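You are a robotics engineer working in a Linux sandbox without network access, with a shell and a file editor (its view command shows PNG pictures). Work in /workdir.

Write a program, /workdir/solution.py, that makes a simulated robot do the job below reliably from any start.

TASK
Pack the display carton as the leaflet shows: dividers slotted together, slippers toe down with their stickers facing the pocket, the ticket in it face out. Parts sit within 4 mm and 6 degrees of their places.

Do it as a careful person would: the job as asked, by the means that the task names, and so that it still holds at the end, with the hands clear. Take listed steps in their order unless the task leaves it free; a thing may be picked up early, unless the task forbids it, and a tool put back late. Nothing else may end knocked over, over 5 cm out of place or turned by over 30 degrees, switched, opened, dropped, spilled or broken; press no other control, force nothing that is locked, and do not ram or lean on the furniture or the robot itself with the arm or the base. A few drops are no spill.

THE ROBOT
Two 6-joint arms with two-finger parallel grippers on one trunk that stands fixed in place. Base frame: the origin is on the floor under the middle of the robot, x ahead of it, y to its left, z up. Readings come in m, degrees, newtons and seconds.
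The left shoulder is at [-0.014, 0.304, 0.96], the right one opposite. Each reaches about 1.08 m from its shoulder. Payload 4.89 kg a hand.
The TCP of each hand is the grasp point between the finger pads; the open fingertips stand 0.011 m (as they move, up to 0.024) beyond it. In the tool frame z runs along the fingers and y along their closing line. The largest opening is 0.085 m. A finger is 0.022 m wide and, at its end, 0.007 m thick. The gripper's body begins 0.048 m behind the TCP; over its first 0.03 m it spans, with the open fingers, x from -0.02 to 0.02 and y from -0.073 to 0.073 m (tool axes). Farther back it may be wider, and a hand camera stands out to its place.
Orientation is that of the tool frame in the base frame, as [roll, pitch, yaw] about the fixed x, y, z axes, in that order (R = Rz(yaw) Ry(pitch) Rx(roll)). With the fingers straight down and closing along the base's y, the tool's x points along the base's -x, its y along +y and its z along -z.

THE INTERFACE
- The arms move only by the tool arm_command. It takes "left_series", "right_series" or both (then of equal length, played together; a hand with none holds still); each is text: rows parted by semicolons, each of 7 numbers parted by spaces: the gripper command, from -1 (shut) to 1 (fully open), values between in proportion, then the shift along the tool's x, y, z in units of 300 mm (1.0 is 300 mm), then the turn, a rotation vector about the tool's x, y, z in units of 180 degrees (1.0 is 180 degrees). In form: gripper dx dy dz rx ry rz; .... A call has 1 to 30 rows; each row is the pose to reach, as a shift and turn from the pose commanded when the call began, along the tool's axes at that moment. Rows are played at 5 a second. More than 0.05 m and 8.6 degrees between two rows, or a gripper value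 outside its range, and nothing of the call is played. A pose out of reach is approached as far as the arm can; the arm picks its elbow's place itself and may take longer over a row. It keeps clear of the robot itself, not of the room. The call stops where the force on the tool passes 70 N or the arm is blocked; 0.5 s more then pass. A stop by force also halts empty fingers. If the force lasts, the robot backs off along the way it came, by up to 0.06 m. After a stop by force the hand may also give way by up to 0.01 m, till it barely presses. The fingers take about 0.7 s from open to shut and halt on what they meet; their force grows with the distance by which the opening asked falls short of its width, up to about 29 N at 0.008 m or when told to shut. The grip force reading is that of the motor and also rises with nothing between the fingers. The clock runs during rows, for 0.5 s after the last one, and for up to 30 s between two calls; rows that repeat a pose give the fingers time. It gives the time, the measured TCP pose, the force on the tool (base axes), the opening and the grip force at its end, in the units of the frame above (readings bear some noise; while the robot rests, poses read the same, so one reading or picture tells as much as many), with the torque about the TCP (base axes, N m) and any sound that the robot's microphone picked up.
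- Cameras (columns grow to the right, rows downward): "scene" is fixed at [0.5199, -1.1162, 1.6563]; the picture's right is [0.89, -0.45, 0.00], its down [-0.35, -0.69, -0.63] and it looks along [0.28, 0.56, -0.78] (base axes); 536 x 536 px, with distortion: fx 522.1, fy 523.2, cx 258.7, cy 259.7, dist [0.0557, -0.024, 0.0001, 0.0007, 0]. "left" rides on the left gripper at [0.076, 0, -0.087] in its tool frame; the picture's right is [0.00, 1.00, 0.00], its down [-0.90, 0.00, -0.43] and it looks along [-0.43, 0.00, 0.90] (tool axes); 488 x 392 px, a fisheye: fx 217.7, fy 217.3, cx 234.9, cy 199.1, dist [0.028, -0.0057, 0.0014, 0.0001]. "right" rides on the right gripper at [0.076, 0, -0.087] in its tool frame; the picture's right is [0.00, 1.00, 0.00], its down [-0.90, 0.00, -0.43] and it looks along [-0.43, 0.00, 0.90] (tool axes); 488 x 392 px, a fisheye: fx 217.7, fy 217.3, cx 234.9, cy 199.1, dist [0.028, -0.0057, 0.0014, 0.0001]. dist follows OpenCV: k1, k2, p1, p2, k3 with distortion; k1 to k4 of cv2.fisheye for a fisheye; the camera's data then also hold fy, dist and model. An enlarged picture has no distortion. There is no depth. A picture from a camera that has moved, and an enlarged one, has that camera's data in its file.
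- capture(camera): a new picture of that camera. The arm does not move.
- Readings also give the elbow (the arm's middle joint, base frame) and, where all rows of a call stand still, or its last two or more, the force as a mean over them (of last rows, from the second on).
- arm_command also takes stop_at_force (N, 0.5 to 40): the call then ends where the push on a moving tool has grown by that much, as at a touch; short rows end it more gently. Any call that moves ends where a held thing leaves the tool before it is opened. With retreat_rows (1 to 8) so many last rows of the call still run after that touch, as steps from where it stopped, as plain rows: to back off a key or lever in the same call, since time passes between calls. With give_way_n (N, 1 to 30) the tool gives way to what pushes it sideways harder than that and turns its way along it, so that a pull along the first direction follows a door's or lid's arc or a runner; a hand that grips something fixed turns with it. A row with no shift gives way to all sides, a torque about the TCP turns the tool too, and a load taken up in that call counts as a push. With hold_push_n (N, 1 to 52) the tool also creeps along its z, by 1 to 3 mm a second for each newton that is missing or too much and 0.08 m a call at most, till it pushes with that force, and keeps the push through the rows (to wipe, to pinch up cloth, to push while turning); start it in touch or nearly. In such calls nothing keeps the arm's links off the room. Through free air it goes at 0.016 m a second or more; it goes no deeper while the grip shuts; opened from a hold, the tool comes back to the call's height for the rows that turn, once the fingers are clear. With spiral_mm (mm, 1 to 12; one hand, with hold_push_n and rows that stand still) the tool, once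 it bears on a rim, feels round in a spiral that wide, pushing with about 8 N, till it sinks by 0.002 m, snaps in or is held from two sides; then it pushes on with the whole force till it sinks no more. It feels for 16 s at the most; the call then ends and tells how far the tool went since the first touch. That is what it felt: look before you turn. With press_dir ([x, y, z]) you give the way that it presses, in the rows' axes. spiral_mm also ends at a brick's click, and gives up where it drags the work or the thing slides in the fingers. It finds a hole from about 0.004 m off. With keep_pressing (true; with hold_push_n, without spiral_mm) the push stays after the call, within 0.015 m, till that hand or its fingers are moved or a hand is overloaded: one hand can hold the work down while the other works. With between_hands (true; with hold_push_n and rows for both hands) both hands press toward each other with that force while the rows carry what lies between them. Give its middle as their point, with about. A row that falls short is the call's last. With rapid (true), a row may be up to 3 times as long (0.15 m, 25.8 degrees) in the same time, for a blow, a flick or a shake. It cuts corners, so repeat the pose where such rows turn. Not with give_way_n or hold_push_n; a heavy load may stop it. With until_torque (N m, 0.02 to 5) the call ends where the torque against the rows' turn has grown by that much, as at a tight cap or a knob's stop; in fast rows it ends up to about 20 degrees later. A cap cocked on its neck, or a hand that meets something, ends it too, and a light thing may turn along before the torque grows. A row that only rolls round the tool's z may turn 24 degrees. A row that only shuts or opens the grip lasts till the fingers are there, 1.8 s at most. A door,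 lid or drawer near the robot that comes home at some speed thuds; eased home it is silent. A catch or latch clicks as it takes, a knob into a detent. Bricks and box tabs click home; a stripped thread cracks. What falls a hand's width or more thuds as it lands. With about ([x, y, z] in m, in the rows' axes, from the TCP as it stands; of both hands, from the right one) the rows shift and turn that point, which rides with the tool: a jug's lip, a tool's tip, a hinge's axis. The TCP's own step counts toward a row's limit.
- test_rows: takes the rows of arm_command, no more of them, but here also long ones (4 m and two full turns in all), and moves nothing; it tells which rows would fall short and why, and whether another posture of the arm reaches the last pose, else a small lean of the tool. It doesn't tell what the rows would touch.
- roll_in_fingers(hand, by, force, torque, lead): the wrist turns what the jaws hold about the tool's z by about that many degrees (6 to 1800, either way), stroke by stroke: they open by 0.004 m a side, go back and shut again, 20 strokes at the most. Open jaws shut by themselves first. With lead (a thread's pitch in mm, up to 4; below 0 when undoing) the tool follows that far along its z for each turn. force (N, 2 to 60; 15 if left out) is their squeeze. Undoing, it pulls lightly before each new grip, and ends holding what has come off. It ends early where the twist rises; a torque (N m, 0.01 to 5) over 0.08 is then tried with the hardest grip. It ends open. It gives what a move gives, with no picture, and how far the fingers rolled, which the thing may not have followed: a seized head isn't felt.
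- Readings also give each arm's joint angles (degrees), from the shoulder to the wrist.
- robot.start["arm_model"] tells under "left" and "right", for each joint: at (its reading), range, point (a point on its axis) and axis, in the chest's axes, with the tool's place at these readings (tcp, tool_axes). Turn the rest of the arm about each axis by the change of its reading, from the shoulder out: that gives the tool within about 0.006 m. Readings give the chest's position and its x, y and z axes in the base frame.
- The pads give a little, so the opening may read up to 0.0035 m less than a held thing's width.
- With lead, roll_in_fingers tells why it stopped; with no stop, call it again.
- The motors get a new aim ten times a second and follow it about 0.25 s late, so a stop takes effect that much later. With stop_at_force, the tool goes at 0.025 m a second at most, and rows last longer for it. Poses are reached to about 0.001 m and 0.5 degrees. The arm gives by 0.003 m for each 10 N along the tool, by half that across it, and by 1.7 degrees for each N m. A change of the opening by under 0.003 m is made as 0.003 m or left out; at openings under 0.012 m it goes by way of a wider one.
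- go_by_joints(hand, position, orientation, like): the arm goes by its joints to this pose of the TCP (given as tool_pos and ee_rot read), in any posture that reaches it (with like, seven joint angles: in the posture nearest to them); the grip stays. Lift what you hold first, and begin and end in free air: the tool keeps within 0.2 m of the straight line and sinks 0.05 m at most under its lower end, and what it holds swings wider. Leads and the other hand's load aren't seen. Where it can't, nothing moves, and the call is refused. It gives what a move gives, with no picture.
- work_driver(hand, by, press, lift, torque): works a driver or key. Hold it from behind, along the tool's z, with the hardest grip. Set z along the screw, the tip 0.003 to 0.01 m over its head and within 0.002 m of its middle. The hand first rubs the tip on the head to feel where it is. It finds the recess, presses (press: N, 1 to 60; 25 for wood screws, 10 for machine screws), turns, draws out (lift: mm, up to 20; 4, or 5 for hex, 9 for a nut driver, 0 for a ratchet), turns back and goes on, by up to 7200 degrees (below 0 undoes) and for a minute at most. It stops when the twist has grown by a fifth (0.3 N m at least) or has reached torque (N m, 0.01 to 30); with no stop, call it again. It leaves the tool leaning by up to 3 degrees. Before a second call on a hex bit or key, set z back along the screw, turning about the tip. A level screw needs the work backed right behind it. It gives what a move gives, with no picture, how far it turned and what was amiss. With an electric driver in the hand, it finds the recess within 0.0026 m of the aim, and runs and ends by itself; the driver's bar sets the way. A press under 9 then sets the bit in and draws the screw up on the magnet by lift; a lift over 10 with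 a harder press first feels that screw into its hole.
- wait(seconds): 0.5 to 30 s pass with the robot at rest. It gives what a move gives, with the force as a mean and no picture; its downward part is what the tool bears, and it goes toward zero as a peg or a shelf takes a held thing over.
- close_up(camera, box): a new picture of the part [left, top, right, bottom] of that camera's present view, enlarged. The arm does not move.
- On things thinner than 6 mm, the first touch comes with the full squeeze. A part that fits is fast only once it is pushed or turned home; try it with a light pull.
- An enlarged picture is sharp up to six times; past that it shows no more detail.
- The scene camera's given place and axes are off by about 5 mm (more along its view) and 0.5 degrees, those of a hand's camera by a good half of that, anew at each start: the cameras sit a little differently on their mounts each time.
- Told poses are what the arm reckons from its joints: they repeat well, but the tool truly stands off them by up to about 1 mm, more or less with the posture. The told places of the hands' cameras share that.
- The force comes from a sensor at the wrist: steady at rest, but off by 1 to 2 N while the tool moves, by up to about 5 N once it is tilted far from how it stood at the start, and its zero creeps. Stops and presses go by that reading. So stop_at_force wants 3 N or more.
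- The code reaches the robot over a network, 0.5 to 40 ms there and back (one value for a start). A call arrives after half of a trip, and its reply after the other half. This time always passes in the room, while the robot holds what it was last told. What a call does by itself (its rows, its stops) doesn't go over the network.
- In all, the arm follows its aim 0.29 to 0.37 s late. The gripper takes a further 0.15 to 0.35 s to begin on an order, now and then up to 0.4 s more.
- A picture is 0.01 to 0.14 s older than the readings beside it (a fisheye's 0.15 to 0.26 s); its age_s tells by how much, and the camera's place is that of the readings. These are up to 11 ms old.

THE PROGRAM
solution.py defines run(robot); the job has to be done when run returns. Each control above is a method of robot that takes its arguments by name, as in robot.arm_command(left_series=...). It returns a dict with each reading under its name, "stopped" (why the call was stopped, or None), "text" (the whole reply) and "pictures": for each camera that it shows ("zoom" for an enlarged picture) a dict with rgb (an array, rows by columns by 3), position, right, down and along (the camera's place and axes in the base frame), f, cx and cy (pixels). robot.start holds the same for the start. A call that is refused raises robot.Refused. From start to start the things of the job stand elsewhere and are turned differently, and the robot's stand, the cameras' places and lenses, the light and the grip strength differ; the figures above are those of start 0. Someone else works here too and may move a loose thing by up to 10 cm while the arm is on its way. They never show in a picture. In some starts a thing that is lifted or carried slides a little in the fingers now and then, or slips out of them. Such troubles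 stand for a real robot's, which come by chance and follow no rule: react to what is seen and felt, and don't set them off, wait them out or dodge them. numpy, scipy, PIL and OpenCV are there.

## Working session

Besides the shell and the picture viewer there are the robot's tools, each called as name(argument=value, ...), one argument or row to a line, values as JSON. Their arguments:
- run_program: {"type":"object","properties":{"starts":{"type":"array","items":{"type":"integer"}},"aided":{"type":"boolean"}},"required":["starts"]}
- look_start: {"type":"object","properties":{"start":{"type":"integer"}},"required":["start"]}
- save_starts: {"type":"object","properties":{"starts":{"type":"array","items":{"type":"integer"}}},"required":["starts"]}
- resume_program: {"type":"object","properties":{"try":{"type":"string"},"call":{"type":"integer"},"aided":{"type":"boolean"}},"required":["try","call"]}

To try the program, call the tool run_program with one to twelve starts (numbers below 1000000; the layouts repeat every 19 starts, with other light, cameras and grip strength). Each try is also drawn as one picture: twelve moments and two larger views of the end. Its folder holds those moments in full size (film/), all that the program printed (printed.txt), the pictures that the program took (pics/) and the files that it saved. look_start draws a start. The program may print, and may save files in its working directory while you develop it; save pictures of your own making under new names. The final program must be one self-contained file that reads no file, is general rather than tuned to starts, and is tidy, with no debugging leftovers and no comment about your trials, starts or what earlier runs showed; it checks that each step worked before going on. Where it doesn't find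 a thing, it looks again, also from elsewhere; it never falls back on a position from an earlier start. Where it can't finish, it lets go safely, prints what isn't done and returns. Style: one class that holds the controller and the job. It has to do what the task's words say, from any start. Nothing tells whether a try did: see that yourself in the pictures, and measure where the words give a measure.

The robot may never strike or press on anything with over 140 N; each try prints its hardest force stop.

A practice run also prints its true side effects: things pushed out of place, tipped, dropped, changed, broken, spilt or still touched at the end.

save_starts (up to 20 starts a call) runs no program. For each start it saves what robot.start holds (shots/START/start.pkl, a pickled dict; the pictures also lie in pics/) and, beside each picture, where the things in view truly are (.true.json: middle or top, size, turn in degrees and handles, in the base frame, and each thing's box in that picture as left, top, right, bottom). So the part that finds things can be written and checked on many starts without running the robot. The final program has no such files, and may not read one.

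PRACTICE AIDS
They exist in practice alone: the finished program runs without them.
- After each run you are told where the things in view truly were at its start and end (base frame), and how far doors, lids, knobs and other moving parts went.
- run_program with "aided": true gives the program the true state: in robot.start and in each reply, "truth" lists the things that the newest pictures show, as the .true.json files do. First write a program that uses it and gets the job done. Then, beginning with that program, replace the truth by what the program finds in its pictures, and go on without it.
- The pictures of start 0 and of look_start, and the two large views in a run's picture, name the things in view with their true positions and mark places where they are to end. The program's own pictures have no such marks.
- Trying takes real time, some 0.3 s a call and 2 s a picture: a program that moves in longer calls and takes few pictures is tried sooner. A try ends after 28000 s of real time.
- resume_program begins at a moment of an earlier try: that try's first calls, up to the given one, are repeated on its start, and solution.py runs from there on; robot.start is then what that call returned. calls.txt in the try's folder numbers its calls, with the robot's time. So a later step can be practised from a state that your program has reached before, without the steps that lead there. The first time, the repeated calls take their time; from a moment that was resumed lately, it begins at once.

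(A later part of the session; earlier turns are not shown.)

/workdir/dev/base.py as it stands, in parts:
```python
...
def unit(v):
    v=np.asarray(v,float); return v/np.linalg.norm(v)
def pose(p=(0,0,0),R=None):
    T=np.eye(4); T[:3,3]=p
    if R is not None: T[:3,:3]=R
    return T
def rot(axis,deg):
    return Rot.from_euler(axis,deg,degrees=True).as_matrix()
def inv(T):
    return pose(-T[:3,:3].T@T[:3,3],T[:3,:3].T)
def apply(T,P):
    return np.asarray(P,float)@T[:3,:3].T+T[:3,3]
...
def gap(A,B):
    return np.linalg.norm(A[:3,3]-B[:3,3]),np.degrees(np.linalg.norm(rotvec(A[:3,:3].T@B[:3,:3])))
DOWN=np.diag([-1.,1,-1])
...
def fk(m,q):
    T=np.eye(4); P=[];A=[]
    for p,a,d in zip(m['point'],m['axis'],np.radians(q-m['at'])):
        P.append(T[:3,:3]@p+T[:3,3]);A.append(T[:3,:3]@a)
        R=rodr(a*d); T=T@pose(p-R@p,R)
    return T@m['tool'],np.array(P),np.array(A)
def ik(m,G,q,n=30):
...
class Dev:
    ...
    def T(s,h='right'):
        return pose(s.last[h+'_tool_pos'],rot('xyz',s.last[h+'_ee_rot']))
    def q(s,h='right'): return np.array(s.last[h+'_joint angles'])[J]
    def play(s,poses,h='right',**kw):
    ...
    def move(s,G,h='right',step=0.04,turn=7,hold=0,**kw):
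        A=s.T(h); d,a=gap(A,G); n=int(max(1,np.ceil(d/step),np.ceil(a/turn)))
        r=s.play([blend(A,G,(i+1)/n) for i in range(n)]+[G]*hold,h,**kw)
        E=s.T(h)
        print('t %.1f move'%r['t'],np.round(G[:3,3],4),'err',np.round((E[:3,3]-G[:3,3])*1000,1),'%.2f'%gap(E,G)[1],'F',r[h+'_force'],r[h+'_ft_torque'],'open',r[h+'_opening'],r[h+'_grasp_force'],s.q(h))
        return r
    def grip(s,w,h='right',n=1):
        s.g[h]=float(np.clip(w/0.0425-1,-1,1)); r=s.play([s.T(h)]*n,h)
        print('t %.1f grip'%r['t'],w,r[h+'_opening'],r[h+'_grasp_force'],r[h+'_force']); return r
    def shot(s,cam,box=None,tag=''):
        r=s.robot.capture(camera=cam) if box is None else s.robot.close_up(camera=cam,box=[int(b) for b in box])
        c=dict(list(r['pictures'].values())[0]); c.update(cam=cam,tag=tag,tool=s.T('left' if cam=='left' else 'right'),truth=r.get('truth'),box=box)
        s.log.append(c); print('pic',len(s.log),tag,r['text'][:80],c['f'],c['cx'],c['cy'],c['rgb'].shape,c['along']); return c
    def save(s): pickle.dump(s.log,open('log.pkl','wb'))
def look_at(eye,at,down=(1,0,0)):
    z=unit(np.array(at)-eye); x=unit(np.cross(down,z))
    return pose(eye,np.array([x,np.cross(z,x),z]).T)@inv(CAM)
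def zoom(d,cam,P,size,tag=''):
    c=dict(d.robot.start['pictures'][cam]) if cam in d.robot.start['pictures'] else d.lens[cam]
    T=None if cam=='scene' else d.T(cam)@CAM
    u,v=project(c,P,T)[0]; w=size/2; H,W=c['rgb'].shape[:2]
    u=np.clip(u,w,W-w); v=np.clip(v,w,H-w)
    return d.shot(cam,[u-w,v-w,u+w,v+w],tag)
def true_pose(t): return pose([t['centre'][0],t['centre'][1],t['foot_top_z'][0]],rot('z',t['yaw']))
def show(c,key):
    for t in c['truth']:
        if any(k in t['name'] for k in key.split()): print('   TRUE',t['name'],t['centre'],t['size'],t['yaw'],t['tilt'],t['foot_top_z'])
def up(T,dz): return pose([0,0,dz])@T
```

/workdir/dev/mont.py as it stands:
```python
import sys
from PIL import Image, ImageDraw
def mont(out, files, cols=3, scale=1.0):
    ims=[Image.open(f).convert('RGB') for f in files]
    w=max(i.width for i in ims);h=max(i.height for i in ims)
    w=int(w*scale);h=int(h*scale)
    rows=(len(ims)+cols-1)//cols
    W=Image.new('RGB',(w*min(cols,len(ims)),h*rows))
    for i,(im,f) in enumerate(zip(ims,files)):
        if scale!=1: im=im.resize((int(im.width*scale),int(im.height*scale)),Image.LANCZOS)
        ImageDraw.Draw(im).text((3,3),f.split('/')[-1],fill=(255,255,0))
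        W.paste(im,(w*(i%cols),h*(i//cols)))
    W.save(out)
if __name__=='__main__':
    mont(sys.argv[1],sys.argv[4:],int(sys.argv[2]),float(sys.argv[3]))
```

```bash
cd /workdir; cut -c1-170 runs/004_start2/printed.txt | sed -n 1,62p; python3 dev/mont.py dev/a.png 4 0.95 $(ls runs/004_start2/pics/*.png | grep -v 000_ | sed -n '2p;5,7p;9p;11,13p');  python3 dev/mont.py dev/b.png 4 0.95 $(ls runs/004_start2/pics/*.png | grep -v 000_ | sed -n '14,19p;26,27p')
```

```text
t 2.3 move [0.5  0.35 1.1 ] err [-0.6  0.2 -0.2] 0.22 F [-0.2, -0.4, 0.0] [0.06, -0.03, 0.0] open 0.0853 0.0 [ -8.6  -9.  104.5  95.6  89.8  -8.6]
t 4.9 move [ 0.8443 -0.449   0.9753] err [-0.3 -0.4 -0.4] 0.13 F [-1.3, -0.7, 0.7] [0.09, -0.14, 0.02] open 0.0853 0.1 [-13.   34.9  73.5 122.4  86.8 -12.6]
pic 1 carton 1.05 times; it has an f, cx and cy of its own 228.8 243.6 287.2 (488, 488, 3) [ 6.411e-01  4.000e-04 -7.674e-01]
t 8.3 move [ 0.8664 -0.413   0.9706] err [0.2 0.2 0.6] 0.20 F [-0.8, -0.8, 0.8] [0.12, -0.1, 0.03] open 0.0853 0.1 [ -7.1  39.4  66.1 118.7  96.3  66.2]
pic 2 carton 1.03 times; it has an f, cx and cy of its own 225.2 238.7 296.1 (488, 488, 3) [ 0.2986 -0.5316 -0.7926]
t 13.8 move [ 0.8664 -0.485   0.9706] err [-0.1 -0.1 -0.5] 0.29 F [-0.6, 0.1, 0.8] [-0.04, -0.04, -0.03] open 0.0853 0.2 [-17.6  39.6  65.2 114.4  78.7 -90.8]
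pic 3 carton 1.03 times; it has an f, cx and cy of its own 225.1 251.1 296.3 (488, 488, 3) [ 0.3022  0.5328 -0.7904]
t 17.2 move [ 0.9181 -0.449   0.9363] err [0.  0.4 0.2] 0.15 F [-0.5, -0.1, -0.1] [0.01, -0.07, -0.01] open 0.0853 0.1 [-11.   55.   39.4  96.5  89.6 -11. ]
pic 4 carton 0.98 times; it has an f, cx and cy of its own 213.8 246.2 320.4 (488, 488, 3) [ 4.643e-01  7.000e-04 -8.856e-01]
pic 5 pocket 2.76 times; it has an f, cx and cy of its own 601.6 247.1 591.6 (488, 488, 3) [ 4.643e-01  7.000e-04 -8.856e-01]
t 19.3 move [ 0.8245 -0.449   0.8938] err [-0.3 -0.6  0.5] 0.13 F [-1.4, -0.3, 1.6] [0.06, -0.08, 0.0] open 0.0853 0.0 [-14.2  35.1  91.8 151.1  84.  -13. ]
pic 6 pocket 2.39 times; it has an f, cx and cy of its own 519.5 243.5 391.3 (488, 488, 3) [ 0.7704  0.0008 -0.6376]
pic 7 groove 5.11 times; it has an f, cx and cy of its own 1112.1 243.5 37.1 (488, 488, 3) [ 0.7704  0.0008 -0.6376]
t 21.0 move [ 0.7  -0.42  0.95] err [ 0.1  0.1 -0.1] 0.32 F [0.0, -0.6, 0.5] [0.1, 0.0, -0.01] open 0.0853 0.1 [-12.1  23.1  90.9 114.2  89.9 -12.1]
t 22.6 grip 0.085 0.0853 0.1 [-0.2, -0.7, 0.9]
pic 8 fingers 0.0853 1.38 times; it has an f, cx and cy of its own 300.0 246.2 107.4 (488, 488, 3) [ 4.326e-01  8.000e-04 -9.016e-01]
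t 24.9 grip 0.05 0.0504 0.0 [-0.1, -0.3, 0.8]
pic 9 fingers 0.0504 1.38 times; it has an f, cx and cy of its own 300.0 246.2 107.4 (488, 488, 3) [ 4.326e-01  8.000e-04 -9.016e-01]
t 26.9 grip 0.025 0.0252 0.0 [0.1, -0.7, 0.6]
pic 10 fingers 0.0252 3.26 times; it has an f, cx and cy of its own 709.7 247.5 17.2 (488, 488, 3) [ 4.326e-01  8.000e-04 -9.016e-01]
t 29.0 grip 0.0 0.0 21.5 [-0.1, -0.4, 0.8]
pic 11 fingers 0.0000 3.26 times; it has an f, cx and cy of its own 709.7 247.5 17.2 (488, 488, 3) [ 4.326e-01  8.000e-04 -9.016e-01]
t 30.4 grip 0.025 0.0248 0.0 [-0.2, -0.6, 0.7]
t 34.1 move [ 0.738 -0.42   0.884] err [ 0.   0.1 -0.4] 0.54 F [0.2, 0.2, 0.9] [-0.03, 0.03, 0.01] open 0.0248 0.1 [-11.4  32.   87.6 119.3  89.9  78.3]
pic 12 pre 0.52 times; it has an f, cx and cy of its own 113.8 243.8 243.8 (488, 488, 3) [-0.0037 -0.4272 -0.9042]
t 35.7 move [ 0.738 -0.42   0.824] err [ 0.2 -0.3 -0.2] 0.22 F [0.5, 0.0, 0.8] [0.01, 0.08, 0.01] open 0.0248 0.1 [-11.4  36.3  90.8 127.2  90.   78.8]
t 36.6 move [ 0.738 -0.42   0.824] err [ 0.2 -0.3  0. ] 0.22 F [0.8, 0.0, 0.7] [0.0, 0.12, 0.01] open 0.0248 0.1 [-11.4  36.3  90.8 127.2  90.   78.8]
t 38.0 grip 0 0.0027 23.3 [1.1, -0.1, 0.4]
t 39.2 grip 0 0.0027 22.9 [1.0, -0.1, 0.5]
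pic 13 held 0.52 times; it has an f, cx and cy of its own 113.8 243.8 243.8 (488, 488, 3) [ 2.000e-04 -4.309e-01 -9.024e-01]
   TRUE long divider [0.737, -0.42, 0.786] [0.279, 0.003, 0.076] -90.0 0 [0.748, 0.824]
t 41.3 move [ 0.738 -0.42   0.924] err [ 0.1 -0.1  0.4] 0.22 F [0.4, 0.3, 0.2] [-0.03, 0.06, -0.02] open 0.0027 23.7 [-11.4  29.3  85.4 114.8  90.   78.8]
pic 14 long 3.58 times; it has an f, cx and cy of its own 1758.8 395.3 391.4 (536, 536, 3) [ 0.3754  0.6853 -0.624 ]
   TRUE long divider [0.738, -0.42, 0.887] [0.279, 0.003, 0.076] -90.0 0 [0.849, 0.925]
t 43.3 move [ 0.909 -0.449  0.911] err [ 0.4  0.3 -0.4] 0.32 F [0.2, 0.1, 0.3] [-0.02, 0.01, 0.0] open 0.0027 23.2 [-11.   55.5  41.5  97.   90.1  78.8]
t 44.2 move [ 0.909 -0.449  0.911] err [ 0.3  0.4 -0.5] 0.32 F [0.1, 0.0, 0.2] [-0.01, 0.0, 0.0] open 0.0027 23.0 [-11.   55.5  41.5  97.   90.1  78.8]
pic 15 hover 0.52 times; it has an f, cx and cy of its own 113.8 243.8 243.8 (488, 488, 3) [ 0.0013 -0.4317 -0.902 ]
pic 16 long 3.16 times; it has an f, cx and cy of its own 1554.1 131.9 383.2 (536, 536, 3) [ 0.3754  0.6853 -0.624 ]
   TRUE long divider [0.909, -0.449, 0.872] [0.279, 0.003, 0.076] -90.0 0 [0.834, 0.911]
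t 45.3 move [ 0.909 -0.449  0.899] err [-0.8  0.7  0.6] 0.22 F [-0.1, 0.1, 0.9] [-0.01, -0.02, 0.01] open 0.0027 22.2 [-11.   55.6  43.   98.6  90.1  79.3]
t 46.4 move [ 0.909 -0.449  0.889] err [ 0.5 -0.3  0.1] 0.22 F [0.7, 0.2, 0.6] [-0.02, 0.09, 0.0] open 0.0027 22.9 [-11.   56.2  43.4  99.6  90.1  79.2]
t 47.4 move [ 0.909 -0.449  0.879] err [-0.2  0.2 -0.7] 0.25 F [0.4, 0.4, 1.0] [-0.04, 0.05, 0.01] open 0.0027 23.4 [-11.   56.4  44.6 101.   90.1  79.2]
t 49.2 move [ 0.909 -0.449  0.849] err [-0.3  0.2 -0.2] 0.51 F [-0.1, -0.2, 0.6] [0.04, -0.01, 0.01] open 0.0027 23.0 [-11.1  57.5  46.9 104.5  89.6  78.6]
t 50.8 move [ 0.909 -0.449  0.824] err [ 0.4 -0.5 -0.1] 0.33 F [0.0, -0.2, 0.7] [0.03, 0.0, 0.01] open 0.0027 23.6 [-11.   59.   47.7 106.6  90.1  78.7]
stopped stopped in row 2 (right hand): the force on the tool changed by as much as was asked; the commanded pose now lies on the row's line, as far along as the tool got
t 52.0 move [ 0.909 -0.449  0.814] err [ 0.4 -0.4  6.1] 0.25 F [0.1, 0.1, 1.4] [-0.01, 0.05, 0.03] open 0.0027 23.4 [-11.   59.2  47.9 107.   90.1  79.2]
t: 52.0
left_tool_pos: [0.4998, 0.3498, 1.0997]
left_ee_rot: [180.0, 0.0, -180.0]
left_force: [0.2, 0.3, 0.0]
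left_ft_torque: [-0.05, 0.04, 0.0]
left_opening: 0.0853
left_grasp_force: 0.0
left_joint angles: [-8.4, -8.9, 0.0, 104.5, 95.6, 90.0, -8.4]
left_elbow: [-0.0039, 0.403, 1.38]
right_tool_pos: [0.9094, -0.4494, 0.8201]
right_ee_rot: [-179.9, 0.1, 89.8]
right_force: [0.1, 0.1, 1.4]
right_ft_torque: [-0.01, 0.05, 0.03]
right_opening: 0.0027
right_grasp_force: 23.4
right_joint angles: [-11.0, 59.2, 0.0, 47.9, 107.0, 90.1, 79.2]
```

View /workdir/dev/a.png

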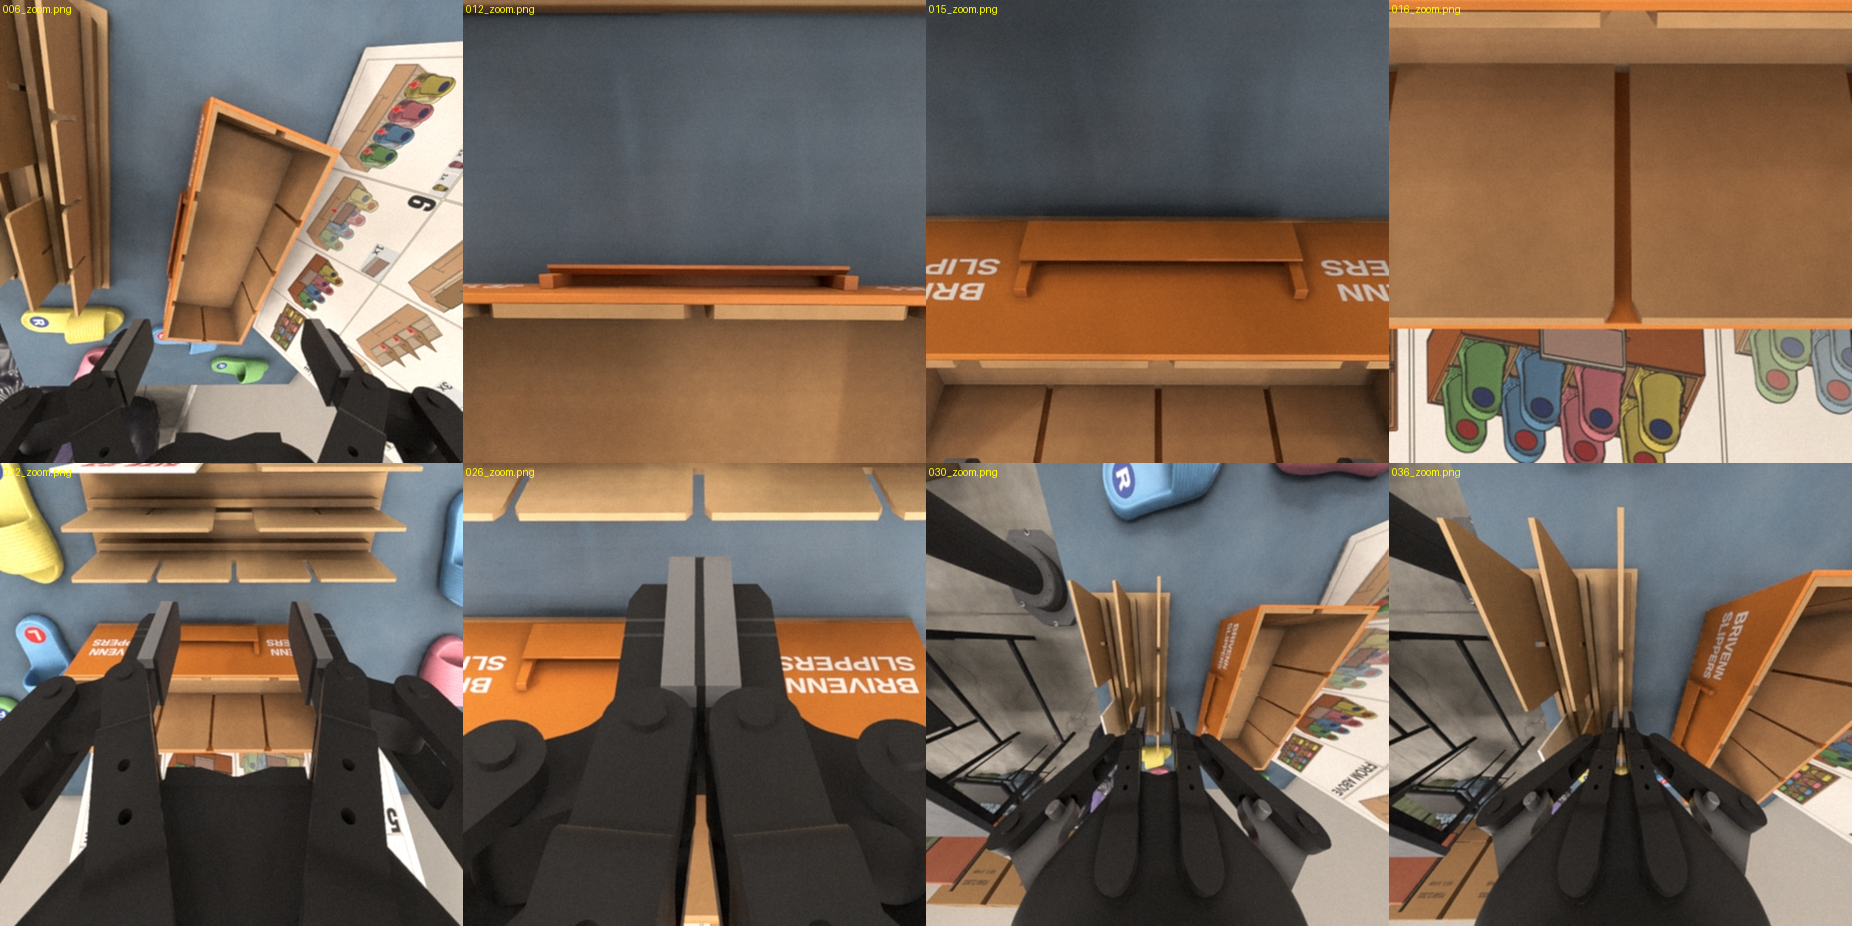

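View /workdir/dev/b.png

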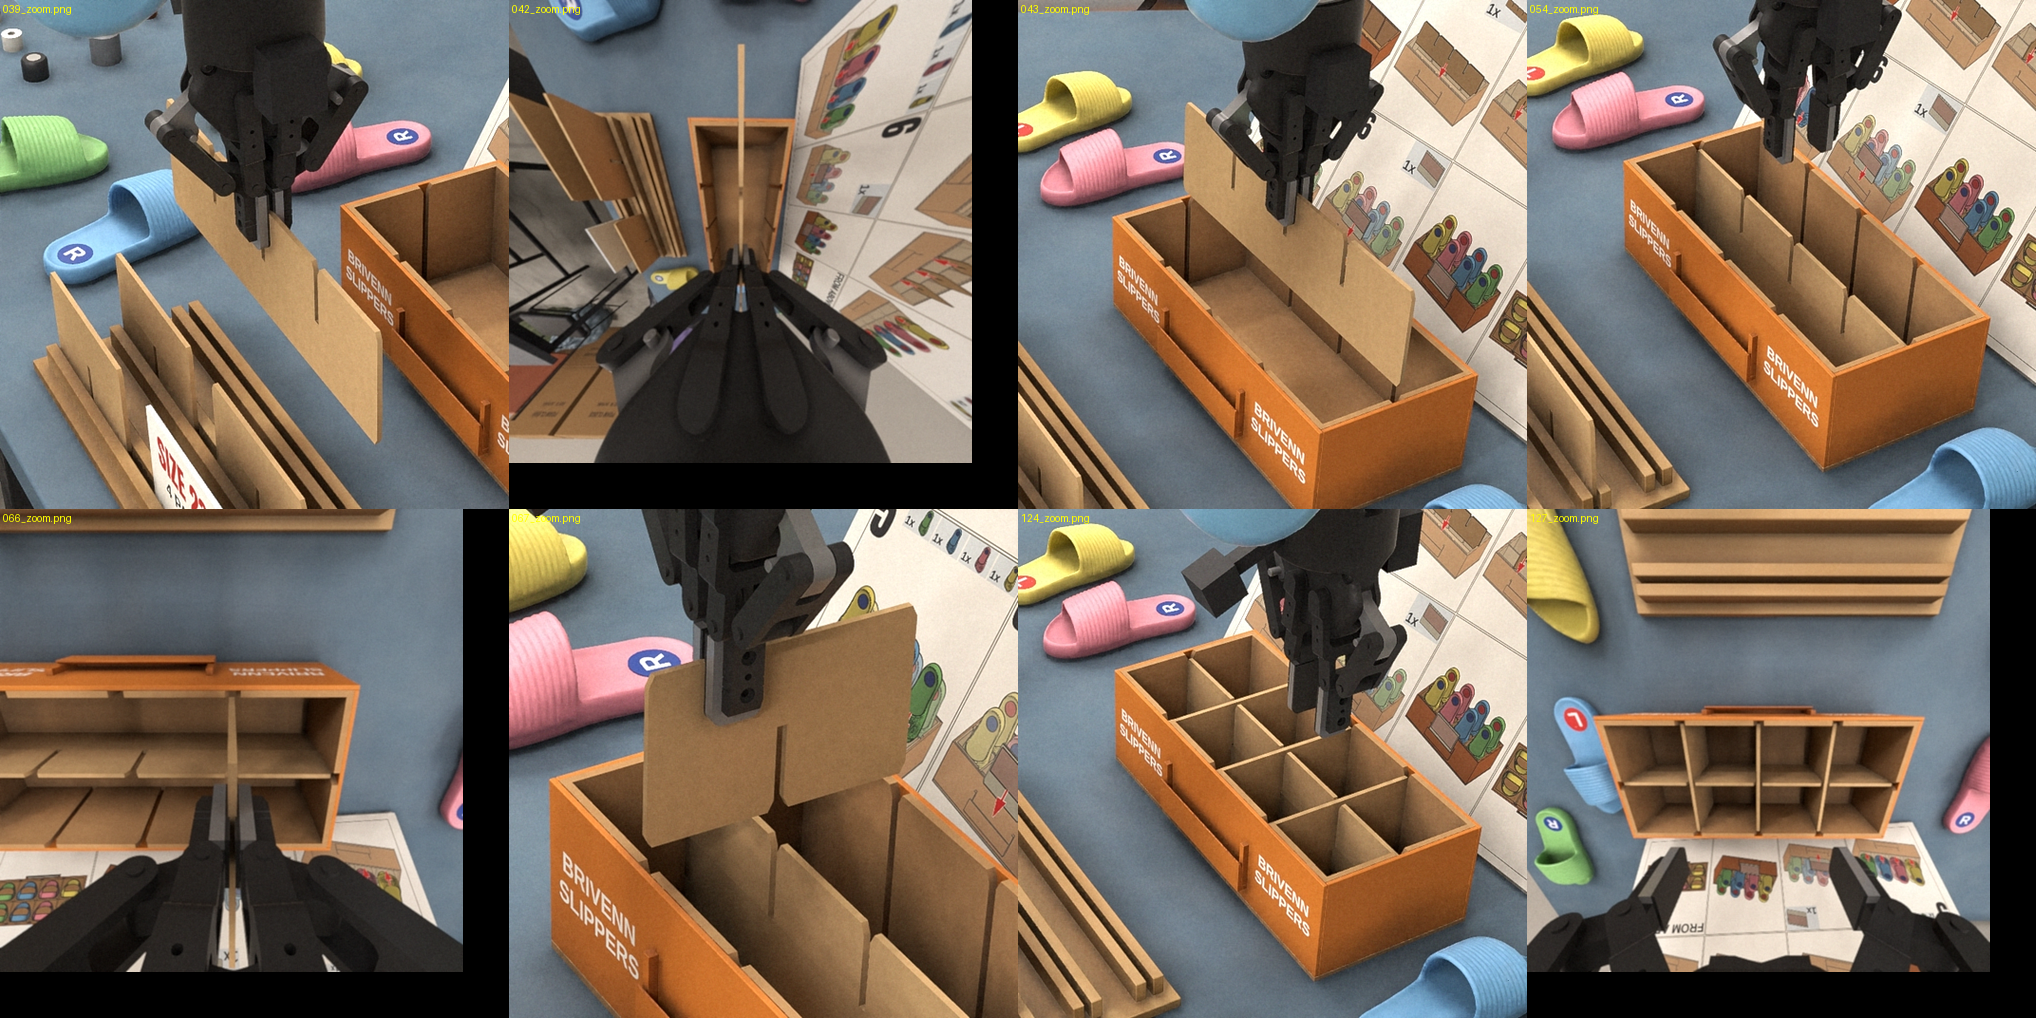

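```bash
cd /workdir && cat >> dev/base.py <<'EOF'
def solve(m,G,q=None):
    best=None
    for q7 in (0,120,-120):
        s=ik(m,G,[-15,35,70,130,90,q7],60)
        if s is None: continue
        s[5]=(s[5]+180)%360-180
        if 0<s[4]<170: return s
def jmove(d,G,h='right',hold=2):
    m=d.m[h]; a=ik(m,d.T(h),d.q(h)); b=solve(m,G)
    print('jmove',a.round(),b.round())
    assert abs(b[5])<174
    n=1
    while True:
        P=[fk(m,a+(b-a)*i/n)[0] for i in range(n+1)]
        g=np.array([gap(P[i],P[i+1]) for i in range(n)])
        if g[:,0].max()<0.045 and g[:,1].max()<8: break
        n+=1
    d.play(P[1:]+[G]*hold,h)
def heel_grasp(a,y=-0.045,h=0.026,side=1):
    z=np.array([0,np.sin(np.radians(a)),-np.cos(np.radians(a))]); x=side*np.array([0,np.cos(np.radians(a)),np.sin(np.radians(a))])
    return pose([0,y,h],np.array([x,np.cross(z,x),z]).T)
EOF
cat > dev/e3.py <<'EOF'
def run(robot):
    print(robot.start.keys(),robot.start['pictures'].keys())
    st=pickle.load(open('/workdir/shots/2/start.pkl','rb'))
    robot.start.setdefault('arm_model',st['arm_model'])
    d=Dev(robot); d.lens=st['pictures']
    try:
        d.move(pose([0.7,-0.5,1.05],DOWN))
        tr={t['name']:t for t in d.shot('scene')['truth']}
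        C=true_pose(tr['display carton'])@pose([0,0.004,0])
        S=true_pose(tr['left pink toddler slipper']); s0=S[:3,3]
        for eye,dn in [((0,0,0.26),(1,0,0)),((-0.17,0.0,0.16),(1,0,0)),((-0.06,-0.16,0.18),(0.3,1,0)),((-0.02,0.16,0.2),(0.1,-1,0))]:
            jmove(d,look_at(s0+eye,s0+[0,0,0.04]+0.04*unit(dn),dn),hold=3)
            zoom(d,'right',s0+[0,0,0.02],190,'lp')
        for name,cell in (('left blue',(0.0345,0.029)),('right yellow',(-0.1035,-0.029))):
            S=true_pose(tr[name+' toddler slipper'])
            G=heel_grasp(45,-0.058,0.026)
            d.grip(0.075)
            jmove(d,up(S@G,0.2)); d.move(S@G@pose([0,0,-0.06]),hold=2)
            zoom(d,'right',S[:3,3],260,'pre')
            d.move(S@G,step=0.02,stop_at_force=6)
            d.grip(0); d.grip(0,n=3)
            show(zoom(d,'right',S[:3,3],200,'held'),name.split()[1])
            d.move(up(S@G,0.25),step=0.03,hold=2)
            P=lambda:apply(d.T()@inv(G),[0,0,0.026])
            show(zoom(d,'right',P(),200,'lifted'),name.split()[1])
            zoom(d,'scene',P(),110,'lifted')
            U=C@pose([cell[0],cell[1]+0.026,0.004+0.0755],np.array([[-1,0,0],[0,0,-1],[0,-1,0]]).T)
            H=U@G
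            for ang in (120,75,30):
                jmove(d,pose([0.68,-0.45,1.05],rot('z',ang if name=='x' else np.sign(d.q()[5])*-ang)@H[:3,:3]),hold=3)
                zoom(d,'scene',P(),120,'turn')
            jmove(d,up(H,0.12)); d.move(up(H,0.09),hold=2)
            show(zoom(d,'right',P(),260,'hover'),name.split()[1])
            zoom(d,'scene',P(),130,'hover')
            for z in (0.07,0.05,0.04,0.03,0.02,0.01,0.003,-0.005):
                if d.move(up(H,z),step=0.01,stop_at_force=6)['stopped']: break
            show(zoom(d,'scene',P(),130,'in'),name.split()[1])
            d.grip(0.062,n=4); p=P()
            d.move(d.T()@pose([0,0,-0.07]),step=0.02,hold=3)
            show(zoom(d,'right',p,260,'left'),name.split()[1]+' carton')
            d.move(pose([0.7,-0.5,1.05],DOWN))
        d.grip(0.025)
        L=true_pose(tr['size ticket']); G=pose([0,0,0.082+0.006],DOWN)
        jmove(d,up(L@G,0.08)); d.move(L@G,step=0.02,hold=2); d.move(L@G); d.grip(0); d.grip(0,n=3)
        d.move(up(L@G,0.10),step=0.02,hold=2)
        zoom(d,'scene',d.T()[:3,3]-[0,0,0.04],90,'ticket')
        H=C@pose([0,-0.0635-0.0035,0.004])@G
        d.move(pose([-0.03,0,0])@up(H,0.092),hold=2); d.move(up(H,0.092),stop_at_force=4)
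        zoom(d,'right',d.T()[:3,3]-[0,0,0.08],260,'hover')
        for z in (0.07,0.05,0.04,0.03,0.02,0.01,0.003,-0.005):
            if d.move(up(H,z),step=0.01,stop_at_force=4)['stopped']: break
        show(zoom(d,'scene',d.T()[:3,3],130,'ticket'),'ticket')
        d.grip(0.015,n=4); d.move(up(H,0.13))
        show(zoom(d,'scene',C[:3,3]+[0,0,0.06],170,'ticket in'),'ticket carton')
    finally:
        d.save()
EOF
cat dev/base.py dev/e3.py > solution.py
```

```text
(no output)
```

resume_program(
  try="004_start2",
  call=105,
  aided=true,
)

```text
start 2: the program ran to its end; ended at 272 s after 98 calls; force stops 0; side effects: none; picture: runs/005_start2/film.png
truly, at the start (base frame, m): display carton middle [0.905, -0.449, 0.782], turned -90.0 degrees; long divider middle [0.738, -0.42, 0.786], turned -90.0 degrees; size ticket middle [0.648, -0.497, 0.789], turned -90.0 degrees; short divider middle [0.693, -0.343, 0.786], turned -90.0 degrees; short divider middle [0.693, -0.497, 0.786], turned -90.0 degrees; short divider middle [0.648, -0.343, 0.786], turned -90.0 degrees; left yellow toddler slipper middle [0.939, -0.024, 0.766], turned -78.0 degrees; right yellow toddler slipper middle [0.706, -0.645, 0.766], turned -85.0 degrees; left pink toddler slipper middle [0.73, -0.783, 0.766], turned -22.0 degrees; right pink toddler slipper middle [0.937, -0.137, 0.766], turned 84.0 degrees; left blue toddler slipper middle [0.903, -0.661, 0.766], turned -84.0 degrees; right blue toddler slipper middle [0.746, -0.159, 0.766], turned -74.0 degrees; left green toddler slipper middle [0.7, -0.03, 0.766], turned -94.0 degrees; right green toddler slipper middle [1.047, -0.765, 0.766], turned -97.0 degrees; hinge pin middle [0.679, 0.16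, 0.757], turned -90.0 degrees; cartridge fuse middle [0.675, 0.234, 0.759], turned -90.0 degrees
truly, at the end (base frame, m): display carton middle [0.905, -0.449, 0.782], turned -90.0 degrees; long divider middle [0.909, -0.45, 0.782], turned -90.0 degrees; size ticket middle [0.843, -0.449, 0.801], turned -90.0 degrees; short divider middle [0.909, -0.38, 0.782], turned 0.0 degrees; short divider middle [0.909, -0.45, 0.782], turned 0.0 degrees; short divider middle [0.909, -0.519, 0.782], turned 0.0 degrees; left yellow toddler slipper middle [0.939, -0.024, 0.766], turned -78.0 degrees; right yellow toddler slipper middle [0.881, -0.341, 0.819], turned 90.0 degrees; left pink toddler slipper middle [0.73, -0.783, 0.766], turned -22.0 degrees; right pink toddler slipper middle [0.937, -0.137, 0.766], turned 84.0 degrees; left blue toddler slipper middle [0.938, -0.49, 0.819], turned 90.0 degrees; right blue toddler slipper middle [0.746, -0.159, 0.766], turned -74.0 degrees; left green toddler slipper middle [0.7, -0.03, 0.766], turned -94.0 degrees; right green toddler slipper middle [1.047, -0.765, 0.766], turned -97.0 degrees; leaflet middle [1.109, -0.413, 0.873], turned -86.0 degrees; cartridge fuse middle [0.675, 0.234, 0.759], turned -90.0 degrees
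57.5 move [ 0.648 -0.497  0.936] err [ 0.6  0.  -0.5] 0.20 F [0.0, -0.6, 0.0] [0.09, -0.02, -0.01] open 0.0027 22.8 [-20.5  18.4  99.9 118.   90.1  69.5]
pic 28 ticket 5.97 times; it has an f, cx and cy of its own 2932.0 641.4 295.9 (536, 536, 3) [ 0.3754  0.6853 -0.624 ]
t 259.6 move [ 0.812 -0.449  0.924] err [-0.3 -0.6  1.1] 0.17 F [-0.2, -0.3, 0.3] [0.05, -0.04, 0.02] open 0.0027 22.8 [-12.6  39.   69.3 108.4  89.8  77.5]
t 261.4 move [ 0.842 -0.449  0.924] err [ 0.2 -0.1 -0.3] 0.14 F [0.1, -0.1, 0.8] [0.0, 0.0, 0.0] open 0.0027 22.8 [-12.   43.5  61.6 105.2  89.9  78. ]
pic 29 hover 1.43 times; it has an f, cx and cy of its own 312.0 246.0 253.9 (488, 488, 3) [ 5.000e-04 -4.280e-01 -9.038e-01]
t 262.9 move [ 0.842 -0.449  0.902] err [0.2 0.3 0.1] 0.14 F [0.3, -0.2, 0.7] [0.03, 0.04, 0.02] open 0.0027 22.8 [-12.   44.4  63.3 107.8  89.9  78. ]
t 264.4 move [ 0.842 -0.449  0.882] err [-0.4 -0.6  0.1] 0.14 F [0.2, 0.5, 1.2] [-0.07, 0.02, 0.01] open 0.0027 22.8 [-12.1  45.3  64.8 110.2  89.9  78. ]
t 265.4 move [ 0.842 -0.449  0.872] err [0.4 0.1 0.1] 0.36 F [0.3, 0.0, 1.0] [0.0, 0.03, 0.02] open 0.0027 23.1 [-11.9  46.1  64.9 110.9  90.3  78.2]
t 266.4 move [ 0.842 -0.449  0.862] err [-0.8  0.8  0.2] 0.22 F [-0.2, 0.3, 0.7] [-0.02, -0.08, 0.01] open 0.0027 22.3 [-12.   46.3  66.1 112.5  89.8  78. ]
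t 267.5 move [ 0.842 -0.449  0.852] err [-0.2 -1.  -0.4] 0.36 F [0.3, 0.1, 1.6] [0.09, 0.01, 0.03] open 0.0027 22.7 [-11.9  47.2  66.2 113.2  90.3  78.1]
stopped stopped in row 1 (right hand): the force on the tool changed by as much as was asked; the commanded pose now lies on the row's line, as far along as the tool got
t 268.6 move [ 0.842 -0.449  0.842] err [0.2 0.3 7.7] 0.28 F [-0.2, 0.3, 2.3] [-0.04, 0.03, 0.02] open 0.0027 22.3 [-11.9  47.3  66.2 113.4  90.2  78.1]
pic 30 ticket 4.13 times; it has an f, cx and cy of its own 2028.3 200.7 381.6 (536, 536, 3) [ 0.3754  0.6853 -0.624 ]
   TRUE size ticket [0.842, -0.449, 0.802] [0.1, 0.003, 0.082] -90.0 0 [0.761, 0.843]
t 270.4 grip 0.015 0.0147 0.1 [0.1, 0.1, 1.1]
t 271.7 move [ 0.842 -0.449  0.962] err [-0.  -0.8 -0.8] 0.30 F [0.3, -0.2, 0.9] [0.04, 0.03, 0.0] open 0.0147 0.0 [-12.1  42.2  58.3 100.5  89.7  77.9]
pic 31 ticket in 3.16 times; it has an f, cx and cy of its own 1553.4 134.9 323.6 (536, 536, 3) [ 0.3754  0.6853 -0.624 ]
   TRUE display carton [0.905, -0.449, 0.782] [0.287, 0.135, 0.085] -90.0 0 [0.74, 0.825]
   TRUE size ticket [0.843, -0.449, 0.801] [0.1, 0.003, 0.082] -90.0 0 [0.76, 0.842]
```

```bash
cd /workdir; head -1 runs/005_start2/printed.txt | cut -c300-; grep -v '^pic' runs/005_start2/printed.txt | cut -c1-130 | sed -n '7,38p'; grep 'TRUE right yellow' runs/005_start2/printed.txt; python3 dev/mont.py dev/a.png 4 0.9 $(ls runs/005_start2/pics/*zoom.png  | sed -n '1,12p');  python3 dev/mont.py dev/b.png 4 0.9 $(ls runs/005_start2/pics/*zoom.png | sed -n '13,15p;20,22p;26p;30p')
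```

```text
right_elbow', 'chest position', 'chest axes', '0.99 times; it has an f, cx and cy of its own', 'truth', 'pictures', 'arm_model']) dict_keys(['zoom'])
t 155.2 grip 0.075 0.0752 0.1 [-0.8, -0.8, 0.7]
jmove [-29.  35.  90. 142. 111.  53.] [-35.  37.  88. 162.  62. 149.]
t 161.3 move [ 0.8031 -0.6715  0.8084] err [ 0.3  0.2 -0.2] 0.31 F [-2.4, -0.3, 2.0] [0.02, -0.05, -0.02] open 0.0752 0.1 [-37.3  
t 164.3 move [ 0.8453 -0.6671  0.766 ] err [ 0.3 -0.1 -0.2] 0.32 F [-2.8, -0.1, 2.7] [-0.02, -0.02, -0.05] open 0.0752 0.0 [-34.8 
t 166.4 grip 0 0.03 22.7 [-2.6, 0.0, 4.9]
t 167.6 grip 0 0.0292 25.5 [-2.2, 0.1, 4.6]
   TRUE left blue toddler slipper [0.905, -0.661, 0.766] [0.062, 0.151, 0.052] -84.0 0 [0.74, 0.792]
   TRUE right blue toddler slipper [0.746, -0.159, 0.766] [0.062, 0.151, 0.052] -74.0 0 [0.74, 0.792]
t 170.5 move [ 0.8453 -0.6671  1.016 ] err [ 0.2 -0.9 -0.5] 0.44 F [-2.6, 0.7, 1.4] [-0.06, -0.08, -0.16] open 0.0292 25.2 [-35.  
   TRUE left blue toddler slipper [0.906, -0.662, 1.014] [0.062, 0.151, 0.052] -84.0 1 [0.988, 1.041]
   TRUE right blue toddler slipper [0.746, -0.159, 0.766] [0.062, 0.151, 0.052] -74.0 0 [0.74, 0.792]
jmove [-35.  33.  85. 156.  62. 149.] [ -1.  32.  66.  73. 128. 128.]
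jmove [ -1.  32.  67.  73. 128. 128.] [  0.  17.  98. 130. 133.  69.]
jmove [  0.  17.  98. 130. 133.  70.] [-10.   9. 117. 169. 104.  15.]
jmove [-10.   9. 117. 168. 104.  15.] [-16.  41.  77. 162.  79. -11.]
t 183.6 move [ 0.938  -0.4835  0.9675] err [-0.  -0.6 -0.2] 0.00 F [-3.0, 0.1, 1.9] [0.01, -0.08, -0.03] open 0.0292 25.5 [-16.1  
   TRUE left blue toddler slipper [0.938, -0.484, 0.906] [0.062, 0.151, 0.052] 90.0 90 [0.83, 0.981]
   TRUE right blue toddler slipper [0.746, -0.159, 0.766] [0.062, 0.151, 0.052] -74.0 0 [0.74, 0.792]
t 185.1 move [ 0.938  -0.4835  0.9475] err [0.4 0.4 0.4] 0.00 F [-2.5, 0.0, 1.9] [0.02, -0.02, -0.04] open 0.0292 25.6 [-16.   44.
t 186.5 move [ 0.938  -0.4835  0.9275] err [ 0.1 -0.6 -0.4] 0.00 F [-2.9, 0.6, 2.4] [-0.04, -0.04, -0.08] open 0.0292 26.5 [-16.1 
t 187.6 move [ 0.938  -0.4835  0.9175] err [-0.4  0.9 -0. ] 0.00 F [-2.8, 0.2, 2.0] [-0.01, -0.06, -0.05] open 0.0292 26.3 [-16.  
t 188.6 move [ 0.938  -0.4835  0.9075] err [ 0.1 -0.8  0.2] 0.00 F [-2.3, 0.4, 2.0] [-0.04, -0.01, -0.07] open 0.0292 26.2 [-16.1 
t 189.6 move [ 0.938  -0.4835  0.8975] err [-0.5  0.7 -0.6] 0.00 F [-2.7, 0.0, 2.4] [0.02, -0.01, -0.03] open 0.0292 25.8 [-16.   
t 190.6 move [ 0.938  -0.4835  0.8875] err [ 0.7 -0.1  0.4] 0.00 F [-2.8, 0.2, 1.4] [-0.01, -0.11, -0.05] open 0.0292 25.7 [-16.  
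t 191.6 move [ 0.938  -0.4835  0.8805] err [-0.  -0.9  0.5] 0.10 F [-2.0, 0.1, 3.0] [0.01, -0.02, -0.03] open 0.0292 26.1 [-16.1  
stopped stopped in row 1 (right hand): the force on the tool changed by as much as was asked; the commanded pose now lies on the r
t 192.6 move [ 0.938  -0.4835  0.8725] err [-0.4 -0.1  8.4] 0.13 F [-2.1, -0.7, 3.1] [0.0, -0.12, 0.0] open 0.0292 26.5 [-16.   49
   TRUE left blue toddler slipper [0.938, -0.484, 0.819] [0.062, 0.151, 0.052] 90.0 90 [0.744, 0.895]
   TRUE right blue toddler slipper [0.746, -0.159, 0.766] [0.062, 0.151, 0.052] -74.0 0 [0.74, 0.792]
t 194.7 grip 0.062 0.0619 0.0 [-2.3, -0.1, 1.8]
t 196.7 move [ 0.888  -0.4836  0.9303] err [ 0.7 -0.5 -0.2] 0.00 F [-2.5, 0.5, 2.1] [-0.03, -0.04, -0.1] open 0.0619 0.1 [-17.3  4
   TRUE display carton [0.905, -0.449, 0.782] [0.287, 0.135, 0.085] -90.0 0 [0.74, 0.825]
   TRUE right yellow toddler slipper [0.708, -0.645, 0.766] [0.062, 0.151, 0.052] -85.0 0 [0.74, 0.792]
   TRUE right yellow toddler slipper [0.709, -0.644, 1.014] [0.062, 0.151, 0.052] -85.0 1 [0.987, 1.041]
   TRUE right yellow toddler slipper [0.88, -0.346, 0.901] [0.062, 0.151, 0.052] 90.0 91 [0.825, 0.976]
   TRUE right yellow toddler slipper [0.88, -0.346, 0.819] [0.062, 0.151, 0.052] 90.0 90 [0.744, 0.895]
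   TRUE right yellow toddler slipper [0.88, -0.341, 0.819] [0.062, 0.151, 0.052] 90.0 90 [0.741, 0.896]
```

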